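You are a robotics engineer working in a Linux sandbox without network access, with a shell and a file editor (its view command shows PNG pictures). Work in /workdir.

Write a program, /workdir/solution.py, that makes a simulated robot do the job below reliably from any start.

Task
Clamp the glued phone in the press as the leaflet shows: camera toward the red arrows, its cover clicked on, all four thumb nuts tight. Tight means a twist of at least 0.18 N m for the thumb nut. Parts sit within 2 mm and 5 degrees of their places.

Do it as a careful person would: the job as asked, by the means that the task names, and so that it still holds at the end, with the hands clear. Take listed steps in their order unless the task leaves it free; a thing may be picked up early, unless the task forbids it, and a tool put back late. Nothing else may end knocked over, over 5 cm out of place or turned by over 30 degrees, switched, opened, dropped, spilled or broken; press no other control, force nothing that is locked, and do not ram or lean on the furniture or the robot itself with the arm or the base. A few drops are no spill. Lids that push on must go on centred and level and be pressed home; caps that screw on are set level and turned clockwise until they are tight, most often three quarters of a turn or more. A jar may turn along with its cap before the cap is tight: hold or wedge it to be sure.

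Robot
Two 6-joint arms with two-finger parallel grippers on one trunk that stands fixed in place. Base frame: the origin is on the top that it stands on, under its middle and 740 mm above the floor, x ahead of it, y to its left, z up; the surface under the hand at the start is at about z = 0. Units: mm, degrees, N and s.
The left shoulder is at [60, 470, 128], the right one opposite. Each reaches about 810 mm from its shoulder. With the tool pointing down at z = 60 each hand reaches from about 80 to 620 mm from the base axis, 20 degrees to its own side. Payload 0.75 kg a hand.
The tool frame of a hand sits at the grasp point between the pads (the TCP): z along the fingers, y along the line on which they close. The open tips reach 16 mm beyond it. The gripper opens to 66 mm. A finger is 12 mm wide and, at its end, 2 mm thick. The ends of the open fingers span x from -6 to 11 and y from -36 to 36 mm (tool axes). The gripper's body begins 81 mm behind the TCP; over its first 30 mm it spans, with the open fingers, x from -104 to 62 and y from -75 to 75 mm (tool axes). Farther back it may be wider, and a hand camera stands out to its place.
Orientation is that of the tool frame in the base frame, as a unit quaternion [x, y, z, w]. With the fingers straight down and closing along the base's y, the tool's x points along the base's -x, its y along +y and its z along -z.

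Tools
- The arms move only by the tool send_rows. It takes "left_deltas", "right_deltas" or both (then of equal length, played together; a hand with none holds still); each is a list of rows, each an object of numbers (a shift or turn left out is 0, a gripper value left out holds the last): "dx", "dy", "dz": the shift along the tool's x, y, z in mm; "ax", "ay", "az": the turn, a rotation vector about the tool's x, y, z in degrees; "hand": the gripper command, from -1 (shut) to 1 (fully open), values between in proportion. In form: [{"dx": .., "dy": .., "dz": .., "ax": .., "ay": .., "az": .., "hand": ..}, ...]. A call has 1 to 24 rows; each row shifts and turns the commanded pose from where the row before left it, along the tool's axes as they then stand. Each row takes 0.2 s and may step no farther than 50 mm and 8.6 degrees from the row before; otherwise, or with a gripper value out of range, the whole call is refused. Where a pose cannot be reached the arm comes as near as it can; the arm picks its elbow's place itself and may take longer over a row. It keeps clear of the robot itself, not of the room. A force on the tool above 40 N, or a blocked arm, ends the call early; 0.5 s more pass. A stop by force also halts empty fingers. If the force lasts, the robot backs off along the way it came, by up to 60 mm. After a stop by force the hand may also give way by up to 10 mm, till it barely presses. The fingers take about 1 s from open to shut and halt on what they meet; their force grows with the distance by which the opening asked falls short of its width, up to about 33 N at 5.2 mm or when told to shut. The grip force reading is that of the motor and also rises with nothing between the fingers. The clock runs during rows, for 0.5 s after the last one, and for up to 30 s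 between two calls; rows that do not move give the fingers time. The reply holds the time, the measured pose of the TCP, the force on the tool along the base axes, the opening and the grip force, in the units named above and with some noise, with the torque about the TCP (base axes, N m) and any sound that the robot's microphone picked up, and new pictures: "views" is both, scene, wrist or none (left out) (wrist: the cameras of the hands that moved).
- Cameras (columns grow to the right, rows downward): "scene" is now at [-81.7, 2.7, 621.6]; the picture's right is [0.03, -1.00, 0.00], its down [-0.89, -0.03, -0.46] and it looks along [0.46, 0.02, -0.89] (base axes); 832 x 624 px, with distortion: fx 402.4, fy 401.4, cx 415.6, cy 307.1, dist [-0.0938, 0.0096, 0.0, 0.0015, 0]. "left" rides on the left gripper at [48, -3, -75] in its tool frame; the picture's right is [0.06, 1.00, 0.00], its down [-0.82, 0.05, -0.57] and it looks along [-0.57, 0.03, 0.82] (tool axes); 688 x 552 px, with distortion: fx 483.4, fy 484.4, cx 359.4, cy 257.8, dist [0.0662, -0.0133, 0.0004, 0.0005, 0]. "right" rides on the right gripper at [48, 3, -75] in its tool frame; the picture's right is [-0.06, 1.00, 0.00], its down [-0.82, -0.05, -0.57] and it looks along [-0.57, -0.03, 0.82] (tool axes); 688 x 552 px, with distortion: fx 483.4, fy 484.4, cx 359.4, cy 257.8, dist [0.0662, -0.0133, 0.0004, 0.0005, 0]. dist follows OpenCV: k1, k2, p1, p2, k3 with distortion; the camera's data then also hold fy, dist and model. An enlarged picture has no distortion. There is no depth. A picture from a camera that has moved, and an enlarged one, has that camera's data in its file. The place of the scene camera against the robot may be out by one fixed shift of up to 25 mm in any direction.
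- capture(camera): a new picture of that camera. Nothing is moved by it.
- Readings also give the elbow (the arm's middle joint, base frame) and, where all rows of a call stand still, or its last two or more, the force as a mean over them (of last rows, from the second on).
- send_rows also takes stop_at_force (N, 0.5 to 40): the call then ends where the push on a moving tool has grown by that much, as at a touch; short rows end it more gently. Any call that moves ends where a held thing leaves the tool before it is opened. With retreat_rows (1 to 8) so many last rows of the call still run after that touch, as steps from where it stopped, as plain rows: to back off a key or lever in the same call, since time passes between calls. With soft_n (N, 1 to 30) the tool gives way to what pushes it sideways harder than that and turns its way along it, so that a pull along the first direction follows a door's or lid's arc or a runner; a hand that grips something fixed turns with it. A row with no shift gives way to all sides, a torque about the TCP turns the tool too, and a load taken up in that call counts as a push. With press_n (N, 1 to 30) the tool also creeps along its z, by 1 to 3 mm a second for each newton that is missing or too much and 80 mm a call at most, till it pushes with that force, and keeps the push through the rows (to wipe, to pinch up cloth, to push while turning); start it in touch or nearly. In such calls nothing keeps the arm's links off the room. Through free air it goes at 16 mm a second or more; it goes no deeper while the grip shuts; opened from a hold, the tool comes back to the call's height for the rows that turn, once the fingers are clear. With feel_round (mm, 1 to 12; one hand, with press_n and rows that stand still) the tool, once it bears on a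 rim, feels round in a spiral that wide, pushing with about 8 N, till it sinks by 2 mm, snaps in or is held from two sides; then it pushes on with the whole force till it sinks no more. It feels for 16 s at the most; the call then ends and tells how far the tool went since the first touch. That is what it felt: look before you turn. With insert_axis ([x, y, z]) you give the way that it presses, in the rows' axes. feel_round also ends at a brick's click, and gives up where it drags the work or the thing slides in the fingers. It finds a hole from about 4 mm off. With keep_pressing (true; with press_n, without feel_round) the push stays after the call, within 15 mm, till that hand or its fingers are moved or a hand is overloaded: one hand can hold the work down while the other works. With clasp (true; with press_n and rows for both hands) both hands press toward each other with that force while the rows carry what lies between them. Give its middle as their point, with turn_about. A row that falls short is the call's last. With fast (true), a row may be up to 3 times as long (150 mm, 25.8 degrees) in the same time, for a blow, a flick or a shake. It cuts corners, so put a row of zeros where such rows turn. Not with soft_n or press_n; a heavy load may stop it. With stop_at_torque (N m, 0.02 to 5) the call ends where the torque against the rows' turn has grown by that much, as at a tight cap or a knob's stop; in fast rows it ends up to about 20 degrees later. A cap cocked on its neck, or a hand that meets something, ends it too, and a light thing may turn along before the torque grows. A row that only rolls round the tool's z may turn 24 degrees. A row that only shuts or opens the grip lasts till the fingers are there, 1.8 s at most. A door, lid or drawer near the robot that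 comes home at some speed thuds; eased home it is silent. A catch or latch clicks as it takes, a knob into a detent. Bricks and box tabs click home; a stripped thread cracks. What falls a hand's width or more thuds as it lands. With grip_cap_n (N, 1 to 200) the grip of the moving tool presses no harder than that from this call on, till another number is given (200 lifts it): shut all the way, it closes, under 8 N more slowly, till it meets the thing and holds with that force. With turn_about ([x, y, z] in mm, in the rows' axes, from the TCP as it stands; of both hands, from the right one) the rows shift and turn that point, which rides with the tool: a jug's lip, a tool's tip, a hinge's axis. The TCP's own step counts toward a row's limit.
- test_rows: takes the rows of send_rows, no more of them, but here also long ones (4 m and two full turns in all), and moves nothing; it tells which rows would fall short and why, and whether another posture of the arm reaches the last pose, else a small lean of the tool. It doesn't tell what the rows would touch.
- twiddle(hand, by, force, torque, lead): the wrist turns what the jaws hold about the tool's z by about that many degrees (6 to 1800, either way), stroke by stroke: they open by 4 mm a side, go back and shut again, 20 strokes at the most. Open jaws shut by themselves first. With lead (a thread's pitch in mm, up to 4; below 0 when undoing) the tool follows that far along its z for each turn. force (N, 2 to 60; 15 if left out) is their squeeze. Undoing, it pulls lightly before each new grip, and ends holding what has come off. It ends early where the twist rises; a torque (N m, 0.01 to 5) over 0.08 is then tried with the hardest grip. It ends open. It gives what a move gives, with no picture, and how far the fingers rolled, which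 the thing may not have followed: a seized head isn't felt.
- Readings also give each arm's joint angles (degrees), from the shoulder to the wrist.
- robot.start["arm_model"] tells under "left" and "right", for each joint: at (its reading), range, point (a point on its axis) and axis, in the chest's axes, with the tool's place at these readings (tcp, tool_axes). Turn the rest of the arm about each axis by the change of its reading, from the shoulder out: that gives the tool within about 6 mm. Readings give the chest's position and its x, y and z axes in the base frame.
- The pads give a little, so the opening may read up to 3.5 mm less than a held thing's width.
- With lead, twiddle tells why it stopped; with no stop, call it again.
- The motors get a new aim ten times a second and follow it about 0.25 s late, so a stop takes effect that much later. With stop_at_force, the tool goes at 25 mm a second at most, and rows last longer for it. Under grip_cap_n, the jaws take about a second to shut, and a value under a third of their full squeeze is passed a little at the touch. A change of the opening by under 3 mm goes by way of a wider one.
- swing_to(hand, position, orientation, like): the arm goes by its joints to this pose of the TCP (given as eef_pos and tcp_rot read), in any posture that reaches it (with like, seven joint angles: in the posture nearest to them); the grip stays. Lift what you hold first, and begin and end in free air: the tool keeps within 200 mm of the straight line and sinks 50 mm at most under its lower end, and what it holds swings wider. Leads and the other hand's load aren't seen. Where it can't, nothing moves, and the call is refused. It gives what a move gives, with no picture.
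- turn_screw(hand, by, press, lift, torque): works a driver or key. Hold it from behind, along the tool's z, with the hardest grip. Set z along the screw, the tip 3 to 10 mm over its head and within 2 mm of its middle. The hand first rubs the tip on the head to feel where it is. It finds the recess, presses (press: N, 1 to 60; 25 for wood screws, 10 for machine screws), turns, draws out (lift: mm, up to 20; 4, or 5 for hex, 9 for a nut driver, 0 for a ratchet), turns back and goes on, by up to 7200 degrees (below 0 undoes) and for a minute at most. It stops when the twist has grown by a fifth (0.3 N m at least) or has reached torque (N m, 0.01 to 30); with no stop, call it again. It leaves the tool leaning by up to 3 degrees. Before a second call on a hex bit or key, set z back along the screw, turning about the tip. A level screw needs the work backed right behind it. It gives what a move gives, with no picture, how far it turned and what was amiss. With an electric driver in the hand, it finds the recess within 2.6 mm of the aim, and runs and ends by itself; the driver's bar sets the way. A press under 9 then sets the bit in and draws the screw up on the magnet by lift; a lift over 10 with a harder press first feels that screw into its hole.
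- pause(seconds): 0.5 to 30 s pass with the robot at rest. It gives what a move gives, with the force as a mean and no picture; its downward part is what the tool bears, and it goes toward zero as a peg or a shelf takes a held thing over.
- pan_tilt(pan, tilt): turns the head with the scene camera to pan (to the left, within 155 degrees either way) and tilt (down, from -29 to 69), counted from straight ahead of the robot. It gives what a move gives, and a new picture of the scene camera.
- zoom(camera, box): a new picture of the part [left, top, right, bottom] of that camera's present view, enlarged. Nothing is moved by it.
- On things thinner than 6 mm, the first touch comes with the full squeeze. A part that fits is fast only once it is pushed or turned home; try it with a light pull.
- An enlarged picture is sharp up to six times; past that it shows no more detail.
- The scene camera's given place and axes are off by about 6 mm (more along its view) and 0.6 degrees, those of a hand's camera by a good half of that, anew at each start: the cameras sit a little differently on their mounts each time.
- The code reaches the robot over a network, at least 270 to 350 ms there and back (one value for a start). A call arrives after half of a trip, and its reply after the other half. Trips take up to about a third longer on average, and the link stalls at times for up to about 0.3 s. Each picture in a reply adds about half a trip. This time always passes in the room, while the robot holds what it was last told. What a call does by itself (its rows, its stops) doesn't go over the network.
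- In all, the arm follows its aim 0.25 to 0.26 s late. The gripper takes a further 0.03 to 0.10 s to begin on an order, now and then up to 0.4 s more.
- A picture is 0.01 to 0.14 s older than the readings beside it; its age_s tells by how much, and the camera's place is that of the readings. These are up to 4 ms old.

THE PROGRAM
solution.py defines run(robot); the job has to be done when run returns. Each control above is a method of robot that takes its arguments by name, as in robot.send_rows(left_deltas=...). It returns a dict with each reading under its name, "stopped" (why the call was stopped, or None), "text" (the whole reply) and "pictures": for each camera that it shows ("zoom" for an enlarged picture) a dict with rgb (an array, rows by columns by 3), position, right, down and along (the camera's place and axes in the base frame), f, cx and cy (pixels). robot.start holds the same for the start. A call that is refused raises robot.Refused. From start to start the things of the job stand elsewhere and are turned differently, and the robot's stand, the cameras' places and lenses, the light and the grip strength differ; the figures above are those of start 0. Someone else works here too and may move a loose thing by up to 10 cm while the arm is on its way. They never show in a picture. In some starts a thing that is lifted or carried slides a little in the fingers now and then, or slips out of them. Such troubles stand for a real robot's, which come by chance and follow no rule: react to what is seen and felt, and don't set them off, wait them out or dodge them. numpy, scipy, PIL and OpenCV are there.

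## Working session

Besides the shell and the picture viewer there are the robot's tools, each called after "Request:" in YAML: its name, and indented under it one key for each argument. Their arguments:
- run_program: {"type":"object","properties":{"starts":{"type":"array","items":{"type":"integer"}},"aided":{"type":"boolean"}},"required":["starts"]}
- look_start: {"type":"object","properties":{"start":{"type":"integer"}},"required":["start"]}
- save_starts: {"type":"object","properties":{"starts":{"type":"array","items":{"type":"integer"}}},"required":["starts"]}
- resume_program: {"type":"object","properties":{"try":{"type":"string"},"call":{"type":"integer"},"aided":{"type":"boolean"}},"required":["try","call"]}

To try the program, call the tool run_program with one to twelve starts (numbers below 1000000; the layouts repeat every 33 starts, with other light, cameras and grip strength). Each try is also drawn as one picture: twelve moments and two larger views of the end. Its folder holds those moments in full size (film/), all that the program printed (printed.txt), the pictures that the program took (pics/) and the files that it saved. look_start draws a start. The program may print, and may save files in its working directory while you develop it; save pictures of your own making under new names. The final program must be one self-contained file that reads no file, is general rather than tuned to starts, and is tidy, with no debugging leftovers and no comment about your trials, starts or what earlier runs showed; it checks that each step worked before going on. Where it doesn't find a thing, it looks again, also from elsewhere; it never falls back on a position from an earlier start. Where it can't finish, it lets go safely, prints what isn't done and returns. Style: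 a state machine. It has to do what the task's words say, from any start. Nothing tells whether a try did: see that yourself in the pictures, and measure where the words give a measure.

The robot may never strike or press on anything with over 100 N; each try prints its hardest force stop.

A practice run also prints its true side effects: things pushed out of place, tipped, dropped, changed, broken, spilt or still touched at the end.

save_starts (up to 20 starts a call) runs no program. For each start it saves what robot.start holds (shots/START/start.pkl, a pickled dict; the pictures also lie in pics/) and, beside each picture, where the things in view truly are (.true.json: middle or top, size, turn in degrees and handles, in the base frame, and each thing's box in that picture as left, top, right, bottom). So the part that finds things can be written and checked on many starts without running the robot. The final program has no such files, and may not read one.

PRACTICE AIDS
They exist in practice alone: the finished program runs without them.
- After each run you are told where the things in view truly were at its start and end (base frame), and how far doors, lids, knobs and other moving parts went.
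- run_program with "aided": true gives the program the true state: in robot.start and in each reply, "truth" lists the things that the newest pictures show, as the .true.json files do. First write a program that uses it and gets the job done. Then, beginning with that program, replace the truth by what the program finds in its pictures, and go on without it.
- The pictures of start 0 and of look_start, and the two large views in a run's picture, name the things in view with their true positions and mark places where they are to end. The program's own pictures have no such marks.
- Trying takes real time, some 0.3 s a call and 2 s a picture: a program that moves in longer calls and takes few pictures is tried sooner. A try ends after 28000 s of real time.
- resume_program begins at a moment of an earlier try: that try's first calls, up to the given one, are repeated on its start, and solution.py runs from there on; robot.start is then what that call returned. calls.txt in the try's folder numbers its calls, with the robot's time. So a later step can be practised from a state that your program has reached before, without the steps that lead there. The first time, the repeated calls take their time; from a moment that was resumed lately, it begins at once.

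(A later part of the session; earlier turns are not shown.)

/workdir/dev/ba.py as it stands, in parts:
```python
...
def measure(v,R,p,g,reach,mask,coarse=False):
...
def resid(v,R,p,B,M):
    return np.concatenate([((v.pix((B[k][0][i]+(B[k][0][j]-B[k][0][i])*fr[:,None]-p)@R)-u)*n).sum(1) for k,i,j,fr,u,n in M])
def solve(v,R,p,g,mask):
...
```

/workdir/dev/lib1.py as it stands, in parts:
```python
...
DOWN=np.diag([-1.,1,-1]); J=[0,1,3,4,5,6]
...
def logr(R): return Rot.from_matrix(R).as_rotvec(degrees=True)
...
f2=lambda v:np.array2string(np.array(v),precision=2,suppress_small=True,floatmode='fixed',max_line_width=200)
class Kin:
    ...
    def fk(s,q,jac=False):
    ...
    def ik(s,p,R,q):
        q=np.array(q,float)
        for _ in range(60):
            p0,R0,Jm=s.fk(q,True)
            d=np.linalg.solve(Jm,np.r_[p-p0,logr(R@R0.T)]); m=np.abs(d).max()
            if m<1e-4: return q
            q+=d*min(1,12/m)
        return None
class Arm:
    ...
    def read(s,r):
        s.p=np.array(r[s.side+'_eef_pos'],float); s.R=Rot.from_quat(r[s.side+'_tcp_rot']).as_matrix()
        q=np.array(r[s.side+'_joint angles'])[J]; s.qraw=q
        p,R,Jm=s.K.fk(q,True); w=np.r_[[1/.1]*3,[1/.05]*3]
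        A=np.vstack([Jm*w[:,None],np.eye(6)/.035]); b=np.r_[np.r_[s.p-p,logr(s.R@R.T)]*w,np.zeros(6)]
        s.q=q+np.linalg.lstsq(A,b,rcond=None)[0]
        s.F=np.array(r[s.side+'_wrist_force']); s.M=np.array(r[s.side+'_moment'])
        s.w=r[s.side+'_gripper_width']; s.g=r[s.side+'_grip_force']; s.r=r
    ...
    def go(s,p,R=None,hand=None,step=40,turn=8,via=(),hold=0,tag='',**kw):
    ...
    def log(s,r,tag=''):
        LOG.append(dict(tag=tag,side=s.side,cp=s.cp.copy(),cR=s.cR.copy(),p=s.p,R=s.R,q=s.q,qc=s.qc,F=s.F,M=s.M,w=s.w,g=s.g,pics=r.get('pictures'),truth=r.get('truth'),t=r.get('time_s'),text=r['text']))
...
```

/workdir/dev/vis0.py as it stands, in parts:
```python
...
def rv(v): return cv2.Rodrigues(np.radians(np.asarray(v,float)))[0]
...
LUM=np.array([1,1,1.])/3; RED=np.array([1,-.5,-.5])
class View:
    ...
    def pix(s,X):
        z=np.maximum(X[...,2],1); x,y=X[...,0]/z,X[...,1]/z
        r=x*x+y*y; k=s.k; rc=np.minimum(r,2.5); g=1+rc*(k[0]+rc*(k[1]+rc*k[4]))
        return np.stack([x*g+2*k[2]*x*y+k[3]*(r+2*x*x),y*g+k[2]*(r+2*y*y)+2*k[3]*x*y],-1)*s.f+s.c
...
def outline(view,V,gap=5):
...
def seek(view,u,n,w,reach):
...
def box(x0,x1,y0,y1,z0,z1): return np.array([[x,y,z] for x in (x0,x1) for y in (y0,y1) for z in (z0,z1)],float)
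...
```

View /workdir/tmp/a.png

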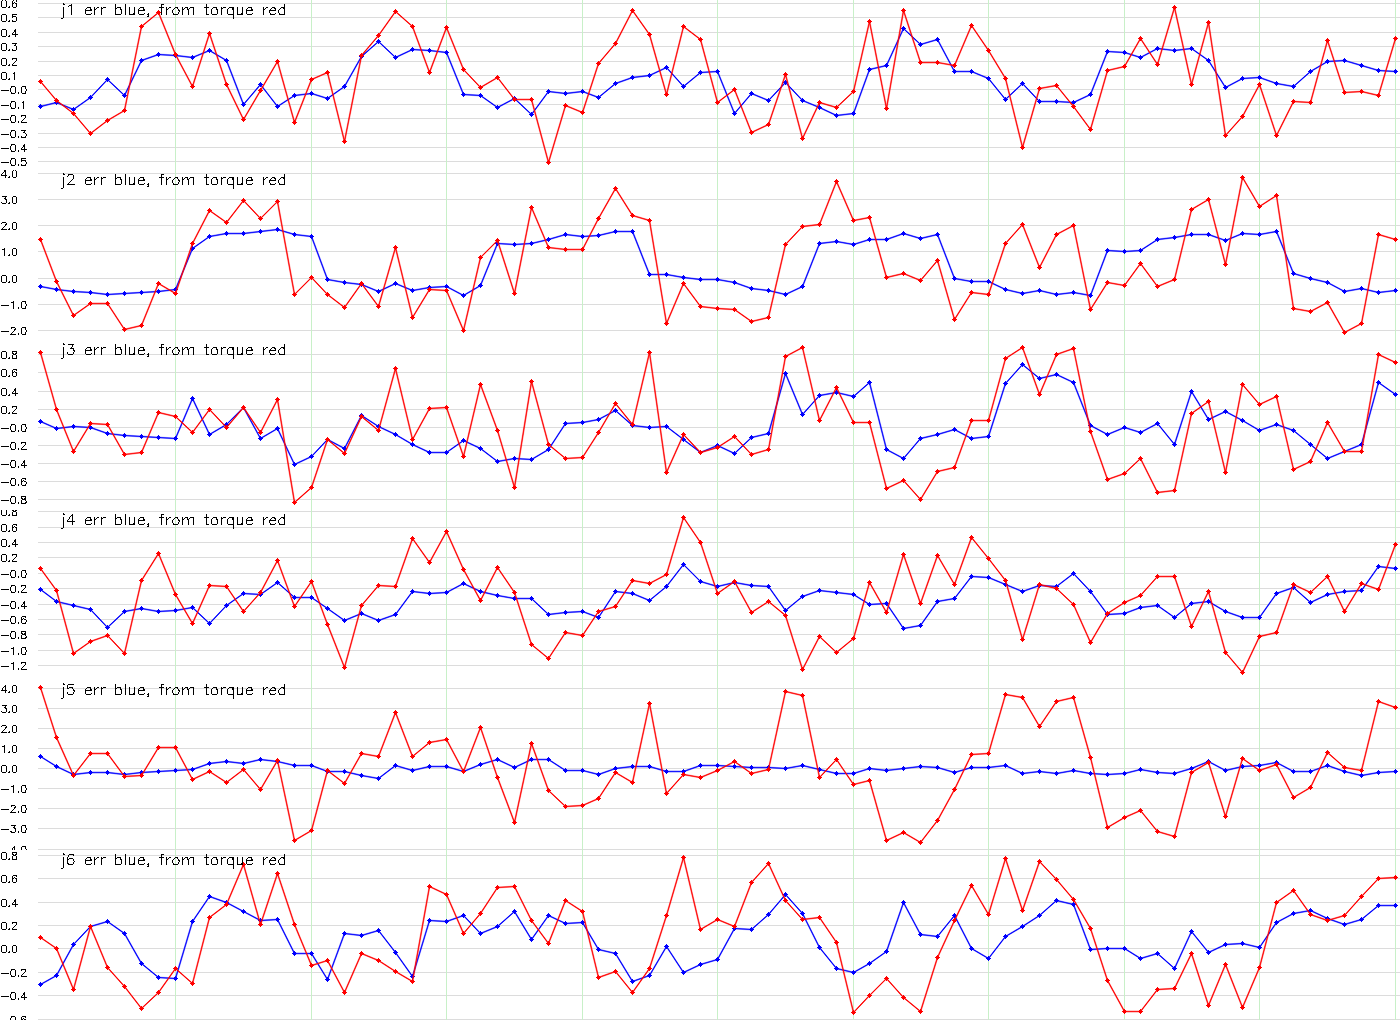

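```bash
cd /workdir && cat > dev/e4.py <<'EOF'
def run(robot):
    L,R=Arm(robot,'left'),Arm(robot,'right')
    out=open('out.txt','w')
    rng=np.random.default_rng(2)
    L.go([340,290,220],DOWN)
    A=R
    def show(t): print(t,f2(A.p-A.cp),f2(A.q-A.qc),f2(A.F),file=out)
    R.go([300,-60,120],DOWN); show('go')
    for i in range(8): A.go(A.cp); show('zero1')
    for i in range(4): A.go(A.cp,hold=6); show('zero7')
    for i in range(4):
        A.go(A.cp,via=[(A.cp+[0,0,20],A.cR)]); show('updown')
    for i in range(4):
        A.go(A.cp,via=[(A.cp+[0,0,20],A.cR)],step=4); show('updown slow')
    for i in range(8):
        A.go(A.cp+[0,0,-2]); show('down2')
    for i in range(6):
        A.go(A.cp+[0,0,-2],step=.5); show('down2 slow')
    for i in range(4):
        q=A.qc.copy(); amp=np.array([.4,1.5,1,.6,.6,.6])
        A.go(A.cp,via=[A.K.fk(q+amp*k) for k in (1,-.8,.6,-.45,.3,-.15)]); show('degauss')
    out.close()
EOF
cat dev/lib1.py dev/e4.py > solution.py
```

```text
(no output)
```

Request:
run_program:
  starts: [1]

```text
start 1: the program ran to its end; ended at 67 s after 40 calls; force stops 0; side effects: none; picture: runs/007_start1/film.png
truly, at the start (base frame, mm): green press pad middle [263.0, 167.0, 17.0], turned -90.0 degrees; glued phone middle [407.0, 167.0, 18.0], turned -90.0 degrees; orange press pad middle [394.0, 253.0, 11.0], turned 85.0 degrees; press bar middle [389.0, -161.0, 11.0], turned -90.0 degrees; press bar middle [452.0, -143.0, 11.0], turned 69.0 degrees; stop sleeve middle [440.0, 90.0, 18.0], turned 146.0 degrees; buffer ring middle [429.0, 53.0, 10.0], turned -114.0 degrees; stop sleeve middle [247.0, -86.0, 18.0], turned -175.0 degrees; buffer ring middle [156.0, 99.0, 4.0], turned 157.0 degrees; stop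 sleeve middle [341.0, -103.0, 18.0], turned -28.0 degrees; buffer ring middle [378.0, -255.0, 10.0], turned 14.0 degrees; stop sleeve middle [210.0, -100.0, 18.0], turned 54.0 degrees; buffer ring middle [101.0, -98.0, 4.0], turned 5.0 degrees; white phone cover middle [263.0, 270.0, 15.0], turned -90.0 degrees; thumb nut middle [431.0, 12.0, 13.0], turned 97.0 degrees; thumb nut middle [151.0, -64.0, 7.0], turned 53.0 degrees
truly, at the end (base frame, mm): green press pad middle [263.0, 167.0, 17.0], turned -90.0 degrees; glued phone middle [407.0, 167.0, 18.0], turned -90.0 degrees; orange press pad middle [394.0, 253.0, 11.0], turned 85.0 degrees; press bar middle [389.0, -161.0, 11.0], turned -90.0 degrees; press bar middle [452.0, -143.0, 11.0], turned 69.0 degrees; stop sleeve middle [440.0, 90.0, 18.0], turned 146.0 degrees; buffer ring middle [429.0, 53.0, 10.0], turned -114.0 degrees; stop sleeve middle [247.0, -86.0, 18.0], turned -175.0 degrees; buffer ring middle [156.0, 99.0, 4.0], turned 157.0 degrees; stop sleeve middle [341.0, -103.0, 18.0], turned -28.0 degrees; buffer ring middle [378.0, -255.0, 10.0], turned 14.0 degrees; stop sleeve middle [210.0, -100.0, 18.0], turned 54.0 degrees; buffer ring middle [101.0, -98.0, 4.0], turned 5.0 degrees; white phone cover middle [263.0, 270.0, 15.0], turned -90.0 degrees; thumb nut middle [431.0, 12.0, 13.0], turned 97.0 degrees; thumb nut middle [151.0, -64.0, 7.0], turned 53.0 degrees
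```

```bash
cd /workdir && cat runs/007_start1/out.txt
```

```text
go [ 0.60 -4.20  3.10] [-0.24 -0.42  0.08 -0.20  0.83 -0.41] [ -8.50 -13.60  -2.90]
zero1 [ 1.10 -3.10  2.80] [-0.19 -0.28 -0.09 -0.26  0.76 -0.33] [ -7.00 -14.20  -2.10]
zero1 [ 0.70 -2.80  2.90] [-0.15 -0.28 -0.11 -0.22  0.72 -0.32] [ -5.60 -10.70  -0.80]
zero1 [ 0.80 -2.60  2.90] [-0.14 -0.27 -0.13 -0.26  0.71 -0.31] [ -6.10 -10.00   0.10]
zero1 [ 0.80 -2.50  2.90] [-0.14 -0.27 -0.14 -0.25  0.68 -0.31] [-4.80 -9.00 -0.10]
zero1 [ 0.90 -2.30  2.90] [-0.13 -0.22 -0.20 -0.25  0.66 -0.31] [-3.90 -8.80  0.40]
zero1 [ 1.10 -1.50  2.70] [-0.11 -0.16 -0.27 -0.24  0.59 -0.30] [-3.80 -8.20  0.20]
zero1 [ 1.10 -1.40  2.70] [-0.11 -0.15 -0.28 -0.24  0.58 -0.30] [-5.80 -9.80 -0.60]
zero1 [ 1.10 -1.20  2.70] [-0.08 -0.14 -0.30 -0.25  0.57 -0.29] [-5.50 -9.20 -1.20]
zero7 [ 1.20 -1.00  2.70] [-0.06 -0.11 -0.36 -0.29  0.57 -0.22] [-5.00 -9.20  0.30]
zero7 [ 1.30 -1.00  2.60] [-0.08 -0.08 -0.38 -0.28  0.56 -0.22] [-3.80 -7.40  0.20]
zero7 [ 1.30 -0.80  2.50] [-0.07 -0.04 -0.44 -0.27  0.57 -0.22] [-3.20 -5.80 -0.10]
zero7 [ 1.30 -0.70  2.40] [-0.06 -0.02 -0.44 -0.27  0.56 -0.22] [-3.60 -5.60  0.80]
updown [2.00 0.70 5.80] [-0.06 -0.02 -1.07 -0.26  0.90 -0.22] [2.00 3.00 5.40]
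updown [1.20 0.20 4.40] [ 0.03 -0.01 -0.83 -0.35  0.81 -0.11] [3.70 4.80 4.50]
updown [1.00 0.20 1.60] [ 0.04  0.01 -0.32 -0.33  0.20 -0.11] [2.40 5.90 4.30]
updown [ 0.70 -0.40  0.40] [ 0.04  0.02 -0.11 -0.33  0.13 -0.11] [3.80 7.40 4.10]
updown slow [1.20 0.80 2.30] [ 0.06 -0.00 -0.44 -0.33  0.18 -0.11] [2.80 4.10 5.10]
updown slow [ 0.90 -0.30  0.60] [ 0.04  0.01 -0.14 -0.37  0.12 -0.11] [1.90 5.60 2.70]
updown slow [1.30 0.70 2.20] [ 0.05  0.00 -0.44 -0.34  0.18 -0.11] [3.80 5.90 5.70]
updown slow [0.80 1.10 2.70] [ 0.13  0.01 -0.54 -0.35  0.28 -0.02] [3.00 5.30 5.40]
down2 [0.70 0.40 2.40] [ 0.11 -0.06 -0.37 -0.37  0.25 -0.02] [3.10 6.30 4.10]
down2 [0.90 0.70 4.10] [ 0.10 -0.15 -0.55 -0.36  0.39 -0.02] [2.40 3.60 4.70]
down2 [0.70 0.30 3.70] [ 0.10 -0.22 -0.36 -0.36  0.27 -0.02] [2.40 4.00 5.10]
down2 [1.10 1.20 5.00] [ 0.11 -0.27 -0.54 -0.35  0.26 -0.02] [0.80 2.90 5.50]
down2 [1.00 1.60 6.00] [ 0.13 -0.31 -0.67 -0.34  0.37 -0.01] [0.90 2.30 5.40]
down2 [1.10 1.10 6.40] [ 0.10 -0.41 -0.58 -0.35  0.36 -0.02] [1.70 3.10 5.40]
down2 [1.00 1.20 6.70] [ 0.12 -0.46 -0.55 -0.35  0.36 -0.02] [1.50 2.50 5.40]
down2 [0.80 1.00 6.20] [ 0.10 -0.46 -0.46 -0.32  0.31 -0.02] [0.60 2.90 5.60]
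down2 slow [1.20 1.20 5.50] [ 0.08 -0.37 -0.46 -0.33  0.18 -0.03] [1.30 2.90 5.00]
down2 slow [1.20 1.40 5.90] [ 0.11 -0.33 -0.62 -0.35  0.36 -0.02] [0.00 1.20 4.80]
down2 slow [0.50 0.40 4.50] [ 0.10 -0.40 -0.22 -0.32  0.16 -0.02] [2.10 3.90 5.00]
down2 slow [1.20 1.00 5.60] [ 0.07 -0.41 -0.43 -0.34  0.23 -0.03] [1.20 2.50 4.90]
down2 slow [1.10 1.20 5.60] [ 0.09 -0.36 -0.53 -0.33  0.33 -0.02] [0.60 0.80 4.60]
down2 slow [1.20 1.30 5.10] [ 0.08 -0.35 -0.43 -0.32  0.16 -0.02] [0.80 2.70 6.20]
degauss [ 0.80 -0.60 -3.80] [-0.01  0.53 -0.12 -0.30  0.09  0.23] [-0.80 -0.90 -1.70]
degauss [ 0.50 -0.90 -5.00] [ 0.07  0.56  0.06 -0.44 -0.04  0.30] [-0.70 -0.30 -1.40]
degauss [-0.40 -0.40 -4.40] [ 0.12  0.52  0.01 -0.25  0.06  0.09] [-4.50 -7.50 -3.60]
degauss [ 1.70  0.40 -2.80] [-0.02  0.53 -0.32 -0.34 -0.01  0.09] [ 7.10 10.10  1.80]
```

```bash
cd /workdir && cat > dev/e5.py <<'EOF'
def aim(s,qt,dead=.04,k=.6,**kw):
    d=qt-s.q; up,dn=d>dead,d<-dead
    lag=np.where(up,s.lo,np.where(dn,s.hi,(s.lo+s.hi)/2))
    q0=s.q.copy()
    s.go(*s.K.fk(qt-lag),**kw)
    miss=s.q-qt
    s.lo=s.lo+k*miss*up; s.hi=s.hi+k*miss*dn
    mid=(s.lo+s.hi)/2; s.lo=np.minimum(s.lo,mid-.05); s.hi=np.maximum(s.hi,mid+.05)
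    return d,s.q-q0
def run(robot):
    L,R=Arm(robot,'left'),Arm(robot,'right')
    out=open('out.txt','w')
    rng=np.random.default_rng(2)
    L.go([340,290,220],DOWN)
    A=R
    r=robot.swing_to(hand='right',position=[300,-60,150],orientation=[0,1,0,0]); A.read(r); A.cp=np.array([300,-60,150.]); A.cR=DOWN
    A.lo=np.array([-.12,-.45,-.45,-.3,-.25,-.2]); A.hi=np.array([.2,1.6,.45,.1,.45,.3])
    for i in range(12):
        t=np.array([300,-70,100])+rng.normal(0,[30,20,3])
        aim(A,A.K.ik(t+[0,0,25],DOWN,A.q),k=.3)
        d,m=aim(A,A.K.ik(t,DOWN,A.q),k=.4,step=13,hold=i%2)
        print('full',f2(A.p-t),f2(logr(A.R@DOWN.T)),f2(A.q-A.qc),file=out)
        for k in range(4):
            if k==3: t=t-[0,0,4]
            p,_,Jm=A.K.fk(A.q,True)
            js=[1,3,4]; dq=np.zeros(6); dq[js]=np.linalg.solve(Jm[:3][:,js],t-p)
            d,m=aim(A,A.q+dq,dead=np.array([1,.06,1,.07,.07,1]),hold=i%2)
            print('   fine',f2(A.K.fk(A.q)[0]-t),'asked',f2(d[js]),'moved',f2(m),file=out)
    print(f2(A.lo),f2(A.hi),file=out)
    out.close()
EOF
cat dev/lib1.py dev/e5.py > solution.py
```

```text
(no output)
```

Request:
run_program:
  starts: [1]

```text
start 1: the program ran to its end; ended at 98 s after 74 calls; force stops 0; side effects: none; picture: runs/008_start1/film.png
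truly, at the start (base frame, mm): green press pad middle [263.0, 167.0, 17.0], turned -90.0 degrees; glued phone middle [407.0, 167.0, 18.0], turned -90.0 degrees; orange press pad middle [394.0, 253.0, 11.0], turned 85.0 degrees; press bar middle [389.0, -161.0, 11.0], turned -90.0 degrees; press bar middle [452.0, -143.0, 11.0], turned 69.0 degrees; stop sleeve middle [440.0, 90.0, 18.0], turned 146.0 degrees; buffer ring middle [429.0, 53.0, 10.0], turned -114.0 degrees; stop sleeve middle [247.0, -86.0, 18.0], turned -175.0 degrees; buffer ring middle [156.0, 99.0, 4.0], turned 157.0 degrees; stop sleeve middle [341.0, -103.0, 18.0], turned -28.0 degrees; buffer ring middle [378.0, -255.0, 10.0], turned 14.0 degrees; stop sleeve middle [210.0, -100.0, 18.0], turned 54.0 degrees; buffer ring middle [101.0, -98.0, 4.0], turned 5.0 degrees; white phone cover middle [263.0, 270.0, 15.0], turned -90.0 degrees; thumb nut middle [431.0, 12.0, 13.0], turned 97.0 degrees; thumb nut middle [151.0, -64.0, 7.0], turned 53.0 degrees
truly, at the end (base frame, mm): green press pad middle [263.0, 167.0, 17.0], turned -90.0 degrees; glued phone middle [407.0, 167.0, 18.0], turned -90.0 degrees; orange press pad middle [394.0, 253.0, 11.0], turned 85.0 degrees; press bar middle [389.0, -161.0, 11.0], turned -90.0 degrees; press bar middle [452.0, -143.0, 11.0], turned 69.0 degrees; stop sleeve middle [440.0, 90.0, 18.0], turned 146.0 degrees; buffer ring middle [429.0, 53.0, 10.0], turned -114.0 degrees; stop sleeve middle [247.0, -86.0, 18.0], turned -175.0 degrees; buffer ring middle [156.0, 99.0, 4.0], turned 157.0 degrees; stop sleeve middle [341.0, -103.0, 18.0], turned -28.0 degrees; buffer ring middle [378.0, -255.0, 10.0], turned 14.0 degrees; stop sleeve middle [210.0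, -100.0, 18.0], turned 54.0 degrees; buffer ring middle [101.0, -98.0, 4.0], turned 5.0 degrees; white phone cover middle [263.0, 270.0, 15.0], turned -90.0 degrees; thumb nut middle [431.0, 12.0, 13.0], turned 97.0 degrees; thumb nut middle [151.0, -64.0, 7.0], turned 53.0 degrees
```

```bash
cd /workdir && cat runs/008_start1/out.txt
```

```text
full [-0.17 -2.85 -8.16] [-0.57  0.57  0.23] [-0.03  0.09  0.31  0.27 -0.05 -0.16]
   fine [-0.38  0.32 -4.63] asked [-1.03  0.42 -0.51] moved [ 0.01 -0.44 -0.01  0.55 -0.63 -0.01]
   fine [-0.37  0.00 -1.64] asked [-0.58 -0.15  0.12] moved [-0.01 -0.38  0.01 -0.02  0.12 -0.07]
   fine [-0.43 -0.41 -0.36] asked [-0.20 -0.09 -0.03] moved [-0.01 -0.20  0.06 -0.03  0.05  0.00]
   fine [-0.15 -0.16 -2.82] asked [ 0.45 -0.04 -0.23] moved [ 0.00  0.70  0.16 -0.03 -0.45  0.00]
full [-1.76 -0.99 -5.63] [-0.57  0.46 -0.11] [ 0.19  0.34  0.27 -0.00 -0.15  0.07]
   fine [0.53 0.22 0.45] asked [-0.70 -0.37 -0.35] moved [ 0.01 -0.71 -0.07 -0.51 -0.38  0.11]
   fine [-0.91 -1.37  1.01] asked [0.05 0.12 0.10] moved [-0.01 -0.07  0.01  0.26  0.57 -0.02]
   fine [ 0.02 -0.48 -1.78] asked [ 0.12 -0.11 -0.47] moved [ 0.01  0.35 -0.01 -0.18 -0.36  0.02]
   fine [-0.06  0.00 -1.36] asked [ 0.27  0.05 -0.16] moved [ 0.02  0.43  0.01  0.02 -0.20  0.01]
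full [0.56 0.52 0.96] [ 0.23 -0.23  0.23] [ 0.17  0.24  0.06 -0.14 -0.13  0.05]
   fine [ 0.35  0.05 -0.58] asked [0.11 0.07 0.20] moved [-0.01  0.05  0.22 -0.00 -0.15 -0.00]
   fine [ 0.13 -0.44 -0.59] asked [-0.07  0.08  0.07] moved [-0.01  0.02 -0.03  0.01  0.19  0.03]
   fine [-0.35  0.10 -0.16] asked [-0.07  0.10 -0.08] moved [-0.01 -0.05  0.00  0.24 -0.06 -0.09]
   fine [-0.06  0.21 -1.67] asked [ 0.46 -0.11 -0.09] moved [ 0.02  0.52  0.23 -0.10 -0.46 -0.03]
full [-0.09 -0.45 -0.77] [-0.11  0.23 -0.11] [ 0.09  0.38  0.10  0.09 -0.11 -0.04]
   fine [-0.26 -0.42 -0.29] asked [-0.10  0.04 -0.11] moved [ 0.01 -0.04 -0.03  0.02  0.07  0.00]
   fine [0.11 0.12 0.12] asked [-0.03 -0.01 -0.14] moved [-0.00 -0.05  0.01 -0.02 -0.19  0.00]
   fine [0.12 0.25 0.33] asked [0.01 0.01 0.04] moved [-0.00 -0.02 -0.01  0.02 -0.02 -0.00]
   fine [-0.42 -0.11 -0.61] asked [ 0.52 -0.00  0.00] moved [0.03 0.58 0.03 0.02 0.04 0.01]
full [ 0.36 -1.66 -0.46] [ 0.00 -0.11  0.11] [-0.16  0.15  0.42 -0.03 -0.33 -0.34]
   fine [ 0.54 -0.41  0.97] asked [-0.07  0.34 -0.35] moved [-0.00 -0.21  0.03  0.14 -0.36 -0.01]
   fine [ 0.12 -0.20  0.87] asked [ 0.12  0.20 -0.04] moved [-0.03  0.01  0.01  0.21  0.00 -0.10]
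   fine [-0.08 -0.08  0.33] asked [ 0.11  0.06 -0.04] moved [ 0.03  0.07  0.01 -0.00 -0.01  0.01]
   fine [-0.15 -0.23 -1.88] asked [ 0.55 -0.01 -0.11] moved [-0.00  0.78  0.02 -0.00 -0.09 -0.00]
full [-0.12 -1.51  0.52] [0.11 0.23 0.11] [-0.38  0.16  0.49  0.41 -0.19 -0.75]
   fine [-0.96 -0.28 -0.31] asked [ 0.07  0.20 -0.40] moved [ 0.00  0.10  0.01  0.40 -0.22  0.01]
   fine [ 0.49 -0.37 -0.58] asked [-0.04 -0.20 -0.20] moved [ 0.00 -0.01  0.06 -0.39 -0.27  0.10]
   fine [-0.51  0.42  0.40] asked [-0.07  0.18 -0.01] moved [ 0.03 -0.10 -0.02  0.29 -0.00  0.09]
   fine [-0.13 -0.85  1.17] asked [ 0.53 -0.19 -0.05] moved [ 0.01  0.36  0.05 -0.30  0.14  0.09]
full [ 0.10 -0.35  1.98] [ 0.11 -0.11 -0.23] [0.16 0.02 0.19 0.03 0.06 0.43]
   fine [ 0.01 -0.44 -0.10] asked [ 0.25  0.09 -0.10] moved [ 0.01  0.22  0.08 -0.00 -0.10  0.00]
   fine [-0.19  0.51 -0.08] asked [-0.01  0.07 -0.10] moved [ 0.08 -0.01  0.01  0.00 -0.21  0.09]
   fine [ 0.07  0.01 -0.22] asked [-0.01 -0.13  0.09] moved [ 0.02 -0.00  0.03 -0.19  0.04  0.02]
   fine [-0.34 -0.20 -1.02] asked [ 0.48  0.02 -0.05] moved [0.00 0.60 0.01 0.07 0.01 0.06]
full [-0.24 -0.61  0.07] [-0.11  0.00 -0.11] [ 0.16  0.05  0.32 -0.16 -0.03  0.40]
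   fine [-0.19 -0.74 -0.09] asked [ 0.01  0.05 -0.19] moved [-0.00  0.01  0.01 -0.00 -0.00 -0.00]
   fine [ 0.49  0.71 -0.02] asked [-0.01  0.06 -0.21] moved [-0.02 -0.02  0.01  0.10 -0.47 -0.02]
   fine [-0.24 -0.74  0.07] asked [-0.00  0.02  0.25] moved [-0.01  0.00 -0.02 -0.02  0.49 -0.00]
   fine [-0.69  0.16  0.42] asked [ 0.49  0.05 -0.28] moved [ 0.02  0.45 -0.02  0.20 -0.20  0.03]
full [-1.18 -0.56 -0.37] [0.11 0.00 0.00] [-0.19 -0.17  0.72  0.12 -0.37 -0.41]
   fine [-0.92 -1.13 -1.34] asked [-0.05 -0.23 -0.29] moved [-0.00  0.07  0.07 -0.13  0.02  0.01]
   fine [ 0.11 -0.32  2.22] asked [-0.17 -0.09 -0.39] moved [ 0.01 -0.43 -0.01 -0.18 -0.29  0.02]
   fine [-0.37  0.35  0.69] asked [ 0.27  0.07 -0.09] moved [ 0.01  0.18  0.01  0.20 -0.14 -0.01]
   fine [-0.10  0.26 -0.93] asked [ 0.58 -0.14 -0.02] moved [-0.02  0.69 -0.00 -0.03 -0.09 -0.01]
full [ 0.75  0.19 -1.29] [-0.23  0.00  0.11] [ 0.16  0.24  0.09 -0.00  0.10  0.23]
   fine [-0.02  1.03  1.82] asked [-0.18  0.17  0.17] moved [ 0.04 -0.43 -0.00  0.24 -0.04 -0.12]
   fine [-0.50  0.61  1.30] asked [ 0.25 -0.15  0.22] moved [0.02 0.00 0.10 0.02 0.01 0.00]
   fine [ 0.37 -0.35 -0.87] asked [ 0.18 -0.22  0.06] moved [-0.01  0.27  0.05 -0.36  0.01  0.11]
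   fine [ 0.16  0.69 -0.44] asked [ 0.44  0.15 -0.11] moved [ 0.03  0.48  0.02  0.14 -0.35 -0.01]
full [0.56 0.03 0.16] [-0.23  0.23 -0.23] [-0.10  0.37 -0.37  0.28  0.52 -0.34]
   fine [ 0.14 -0.18 -0.62] asked [0.02 0.12 0.10] moved [ 0.02  0.05  0.07 -0.00  0.03  0.01]
   fine [-0.45 -0.31 -0.30] asked [-0.07  0.06 -0.01] moved [-0.00 -0.04  0.00  0.13  0.13  0.03]
   fine [ 0.09  0.47 -0.53] asked [-0.04 -0.06 -0.14] moved [-0.01 -0.01  0.05  0.01 -0.34 -0.00]
   fine [-0.79  0.19 -0.42] asked [ 0.41 -0.05  0.08] moved [ 0.13  0.47 -0.02 -0.14  0.17  0.08]
full [-0.37  0.19 -0.55] [-0.11  0.11  0.23] [ 0.21  0.36 -0.15 -0.07  0.19  0.09]
   fine [-0.33 -0.20 -0.55] asked [-0.06 -0.13  0.00] moved [ 0.00 -0.01  0.03 -0.08  0.06  0.01]
   fine [ 0.06  0.35 -0.17] asked [-0.07 -0.05 -0.09] moved [-0.01 -0.03 -0.03  0.01 -0.15 -0.00]
   fine [-0.71 -0.49 -0.05] asked [-0.02 -0.04  0.10] moved [ 0.02 -0.03  0.02  0.01  0.29  0.01]
   fine [-0.09  0.69  1.03] asked [ 0.47 -0.10 -0.29] moved [ 0.02  0.34  0.01 -0.00 -0.44  0.01]
[-0.16  0.21 -0.09 -0.09 -0.28 -0.25] [ 0.19  2.23  0.89  0.28 -0.00  0.18]
```

```bash
cd /workdir
python3 -c "
import cv2,numpy as np,pickle
LOG=pickle.load(open('runs/005_start1/log.pkl','rb'))
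P=[l for l in LOG if l['tag']=='fingers']
ims=[]
for l in (P[0],P[1],P[5]):
    im=l['pics'][l['side']]['rgb'][...,::-1].astype(float); a=np.clip((im/255)**.5*255,0,255).astype(np.uint8)
    ims.append(cv2.resize(a[120:270,200:520],None,fx=3.5,fy=3.5,interpolation=cv2.INTER_CUBIC)); print(l['w'])
cv2.imwrite('tmp/a.png',np.vstack(ims))"
```

```text
0.0
20.2
20.0
```

View /workdir/tmp/a.png

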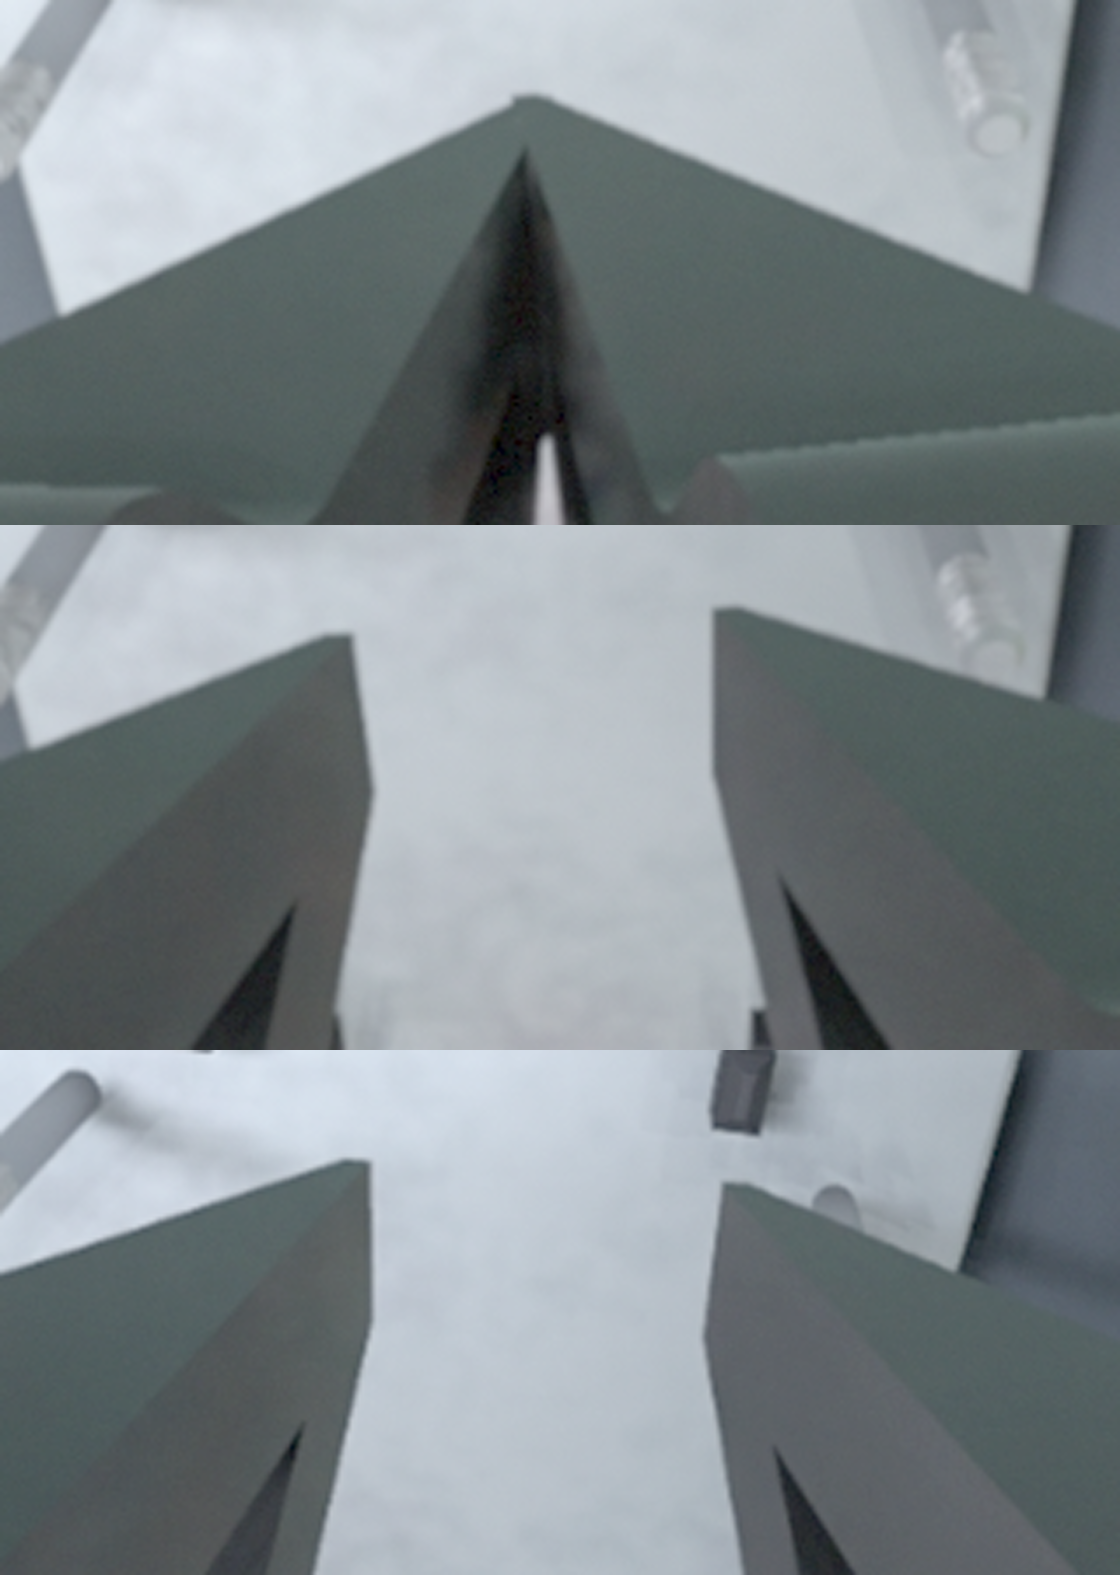

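```bash
cd /workdir && cat > dev/fing.py <<'EOF'
import sys,pickle; sys.path.insert(0,'dev')
from lib1 import *
from vis0 import View,outline,seek,LUM
from scipy.optimize import least_squares
np.set_printoptions(precision=2,suppress=True,floatmode='fixed',linewidth=200)
MO={(1,'left'):[-0.79,0.75,-0.18,-0.28,-0.11,-0.04],(1,'right'):[-2.89,0.41,2.56,-0.03,-0.02,-0.01],(6,'left'):[2.47,-0.61,2.53,-0.06,-0.38,0.03],(6,'right'):[2.23,-2.39,2.33,-0.12,0.06,0],(4,'left'):[2.64,-0.22,1.25,-0.2,0.18,0.05],(4,'right'):[-1.25,-2.13,1.10,-0.11,-0.17,-0.01]}
def finger(g,w,s):
    xn,xf,yi,t,xn2,yo2,xf2,yi2,zf=g
    V=np.array([[xn,yi,16],[xn,yi+t,16],[xf,yi,zf],[xf,yi+t,zf],[xn2,yo2,-10],[xn2,yi2,-10],[xf2,yi2,-10],[xf2,yo2,-10]])
    return (V+[0,w/2,0])*[1,s,1]
cams={}
for st in (1,6,4):
    start=pickle.load(open(f'shots/{st}/start.pkl','rb'))
    for l in pickle.load(open(f'runs/005_start{st}/log.pkl','rb')):
        if l['tag'] in('fingers','pic') and l['w']>10:
            s=l['side']; v=View(l['pics'][s]); v.rgb=(v.rgb/255)**1.0*255; p,R=Kin(start,s).fk(l['q']); m=np.array(MO[st,s])
            c=cams.setdefault((st,s),dict(V=[],p=[],R=[]))
            c['p'].append(R.T@(v.p-p)+m[:3]); c['R']=rv(m[3:])@R.T@v.R
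            if len(c['V'])<7: c['V'].append((v,l['w']))
for c in cams.values(): c['p']=np.mean(c['p'],0); print(c['p'])
g0=np.array([6,-4,-.8,1.5,13,14,-8,0,16]); x=np.r_[g0,np.zeros(6*len(cams))]
def verts(x,n,c,w,s): a=x[9+6*n:15+6*n]; return (finger(x[:9],w,s)-c['p']-a[:3])@(rv(a[3:])@c['R'])
for reach in (20,12,8,5,3,3):
    M=[]
    for n,c in enumerate(cams.values()):
        for v,w in c['V']:
            for s in (1,-1):
                i,j,fr,u,nn,z,ok=outline(v,verts(x,n,c,w,s),4)
                F=finger(x[:9],w,s); P=F[i]+(F[j]-F[i])*fr[:,None]
                ok&=(P[:,2]>-3)
                d,gg=seek(v,u,nn,np.tile(-LUM,(len(u),1)),reach); ok&=gg>20
                M.append((n,c,v,w,s,i[ok],j[ok],fr[ok],(u+nn*d[:,None])[ok],nn[ok]))
    def res(x):
        o=[]
        for n,c,v,w,s,i,j,fr,u,nn in M:
            V=verts(x,n,c,w,s); o.append(((v.pix(V[i]+(V[j]-V[i])*fr[:,None])-u)*nn).sum(1))
        return np.concatenate(o)
    def full(x):
        r=res(x); k=reach/5
        return np.r_[np.sign(r)*k*np.sqrt(np.log1p((r/k)**2)),(x[:9]-g0)/5,x[9:]/np.tile([.15,.15,.8,.06,.06,.06],len(cams))*.7]
    x=least_squares(full,x,max_nfev=8).x
    print(x[:9],np.median(np.abs(res(x))),len(res(x)))
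print(x[9:].reshape(-1,6))
EOF
python3 dev/fing.py
```

```text
[ 44.23   3.49 -72.11]
[ 46.93  -1.94 -75.16]
[ 49.03  -0.05 -72.31]
[ 50.02  -3.21 -72.48]
[ 45.83   0.92 -73.61]
[ 50.27  -2.86 -73.78]
[  7.85  -2.13  -0.07   1.84  13.52  11.19 -10.68   2.17  15.07] 0.36568884353761166 3142
[  8.17  -1.82  -0.12   1.60  13.57  12.37 -10.97   2.35  16.05] 0.21374917493700074 2985
[  8.23  -1.79  -0.13   1.55  13.54  12.65 -10.96   2.37  16.08] 0.18884995128225435 3032
[  8.24  -1.76  -0.14   1.59  13.53  12.73 -10.98   2.39  16.11] 0.1696489361536633 3020
[  8.25  -1.76  -0.14   1.56  13.52  12.77 -10.94   2.37  16.07] 0.16181391153856398 2981
[  8.24  -1.75  -0.14   1.59  13.52  12.75 -10.94   2.37  16.07] 0.16318888833491152 2987
[[ 0.07  0.19 -0.43 -0.09  0.01  0.16]
 [-0.14 -0.15  1.18  0.04 -0.02 -0.07]
 [ 0.20  1.19  2.06 -0.24  0.07 -0.08]
 [-0.08 -0.00  1.47  0.01 -0.02  0.04]
 [ 0.24  0.04  0.90 -0.05  0.06  0.23]
 [-0.29 -0.64  0.38  0.12 -0.09  0.00]]
```

```bash
cd /workdir && df -h . | tail -1
cat > dev/ba2.py <<'EOF'
import sys,pickle; sys.path.insert(0,'dev')
import ba
from ba import *
g0,D=pickle.load(open('tmp/ba.pkl','rb'))
g0.update(gh=9,gc=2,gH=11,pc=1.0)
old=ba.bodies
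def bodies(g):
    B=old(g); c=g['pc']
    B[0]=(np.vstack([box(-g['px'],g['px'],-g['py'],g['py'],-g['pt'],-c),box(-g['px']+c,g['px']-c,-g['py']+c,g['py']-c,0,0)[::2]]),LUM,'plate'); return B
for gam in (1.0,1.6,2.2):
  for st in (1,4):
    g=dict(g0); keys=[k for k in g if k not in('sy','pt','pc','gc','gH')]
    E=[dict(d) for d in D if d['ok'] and d['st']==st and d['l']['tag']=='pic'][::2]
    for d in E: d['v']=View(list(d['l']['pics'].values())[0]); d['v'].rgb=(d['v'].rgb/160)**gam*160
    for it in range(2):
        H=np.eye(len(keys))*.5; b=np.zeros(len(keys)); B=old(g); Bk=[old({**g,k:g[k]+.01}) for k in keys]
        for d in E:
            v,R,p=d['v'],d['R'],d['p']; M=measure(v,R,p,g,3,d['mask'])
            x=least_squares(lambda x:resid(v,R@rv(x[:3]),p+x[3:],B,M),np.zeros(6),loss='cauchy',f_scale=.5).x
            R,p=d['R'],d['p']=R@rv(x[:3]),p+x[3:]
            r=resid(v,R,p,B,M); d['m']=np.median(np.abs(r))
            Jg=np.array([(resid(v,R,p,Bx,M)-r)/.01 for Bx in Bk]).T
            Jp=np.array([(resid(v,R@rv(x[:3]),p+x[3:],B,M)-r)/.01 for x in np.eye(6)*.01]).T
            w=1/(1+(r/.5)**2); Hp=Jp.T@(Jp*w[:,None]); Hx=Jg.T@(Jp*w[:,None])
            H+=Jg.T@(Jg*w[:,None])-Hx@np.linalg.solve(Hp,Hx.T); b+=Jg.T@(w*r)-Hx@np.linalg.solve(Hp,Jp.T@(w*r))
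        for k,a in zip(keys,-np.linalg.solve(H,b)*1.3): g[k]+=a
    print(gam,st,{k:round(float(g[k]),2) for k in keys},np.mean([d['m'] for d in E]).round(3))
EOF
python3 dev/ba2.py
```

```text
/dev/vda        252G  1.8G   80G   3% /
1.0 1 {'px': 79.0, 'py': 65.27, 'gx': 49.97, 'gl': 4.85, 'gy': 30.12, 'gw': 5.75, 'gh': 8.71, 'ex': 62.63, 'ew': 5.74, 'el': 15.84, 'ax0': 59.93, 'ax1': 76.65, 'ay': 49.97, 'aw': 8.87, 'sx': 34.99, 'sh': 51.0, 'sr': 2.87, 'sc': 1.6, 'st': 1.86} 0.17
1.0 4 {'px': 79.25, 'py': 65.23, 'gx': 50.02, 'gl': 4.91, 'gy': 30.05, 'gw': 5.86, 'gh': 8.73, 'ex': 62.61, 'ew': 5.85, 'el': 15.89, 'ax0': 60.01, 'ax1': 76.86, 'ay': 49.99, 'aw': 8.92, 'sx': 35.01, 'sh': 50.92, 'sr': 2.87, 'sc': 1.58, 'st': 1.97} 0.153
1.6 1 {'px': 78.98, 'py': 65.16, 'gx': 49.98, 'gl': 4.94, 'gy': 30.04, 'gw': 5.91, 'gh': 8.84, 'ex': 62.46, 'ew': 5.99, 'el': 15.97, 'ax0': 59.85, 'ax1': 77.11, 'ay': 50.0, 'aw': 9.17, 'sx': 35.0, 'sh': 51.03, 'sr': 2.89, 'sc': 1.56, 'st': 1.87} 0.148
1.6 4 {'px': 79.21, 'py': 65.19, 'gx': 50.02, 'gl': 4.97, 'gy': 30.01, 'gw': 5.97, 'gh': 8.83, 'ex': 62.51, 'ew': 5.99, 'el': 15.96, 'ax0': 59.9, 'ax1': 77.18, 'ay': 50.02, 'aw': 9.18, 'sx': 35.01, 'sh': 50.93, 'sr': 2.88, 'sc': 1.56, 'st': 2.0} 0.148
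2.2 1 {'px': 78.95, 'py': 65.08, 'gx': 49.99, 'gl': 5.01, 'gy': 29.97, 'gw': 6.04, 'gh': 8.93, 'ex': 62.34, 'ew': 6.17, 'el': 16.05, 'ax0': 59.76, 'ax1': 77.48, 'ay': 50.01, 'aw': 9.41, 'sx': 35.01, 'sh': 51.0, 'sr': 2.91, 'sc': 1.64, 'st': 1.89} 0.156
2.2 4 {'px': 79.2, 'py': 65.16, 'gx': 50.01, 'gl': 5.0, 'gy': 29.98, 'gw': 6.05, 'gh': 8.95, 'ex': 62.41, 'ew': 6.11, 'el': 16.04, 'ax0': 59.82, 'ax1': 77.52, 'ay': 50.06, 'aw': 9.46, 'sx': 35.02, 'sh': 50.99, 'sr': 2.89, 'sc': 1.59, 'st': 2.01} 0.163
```

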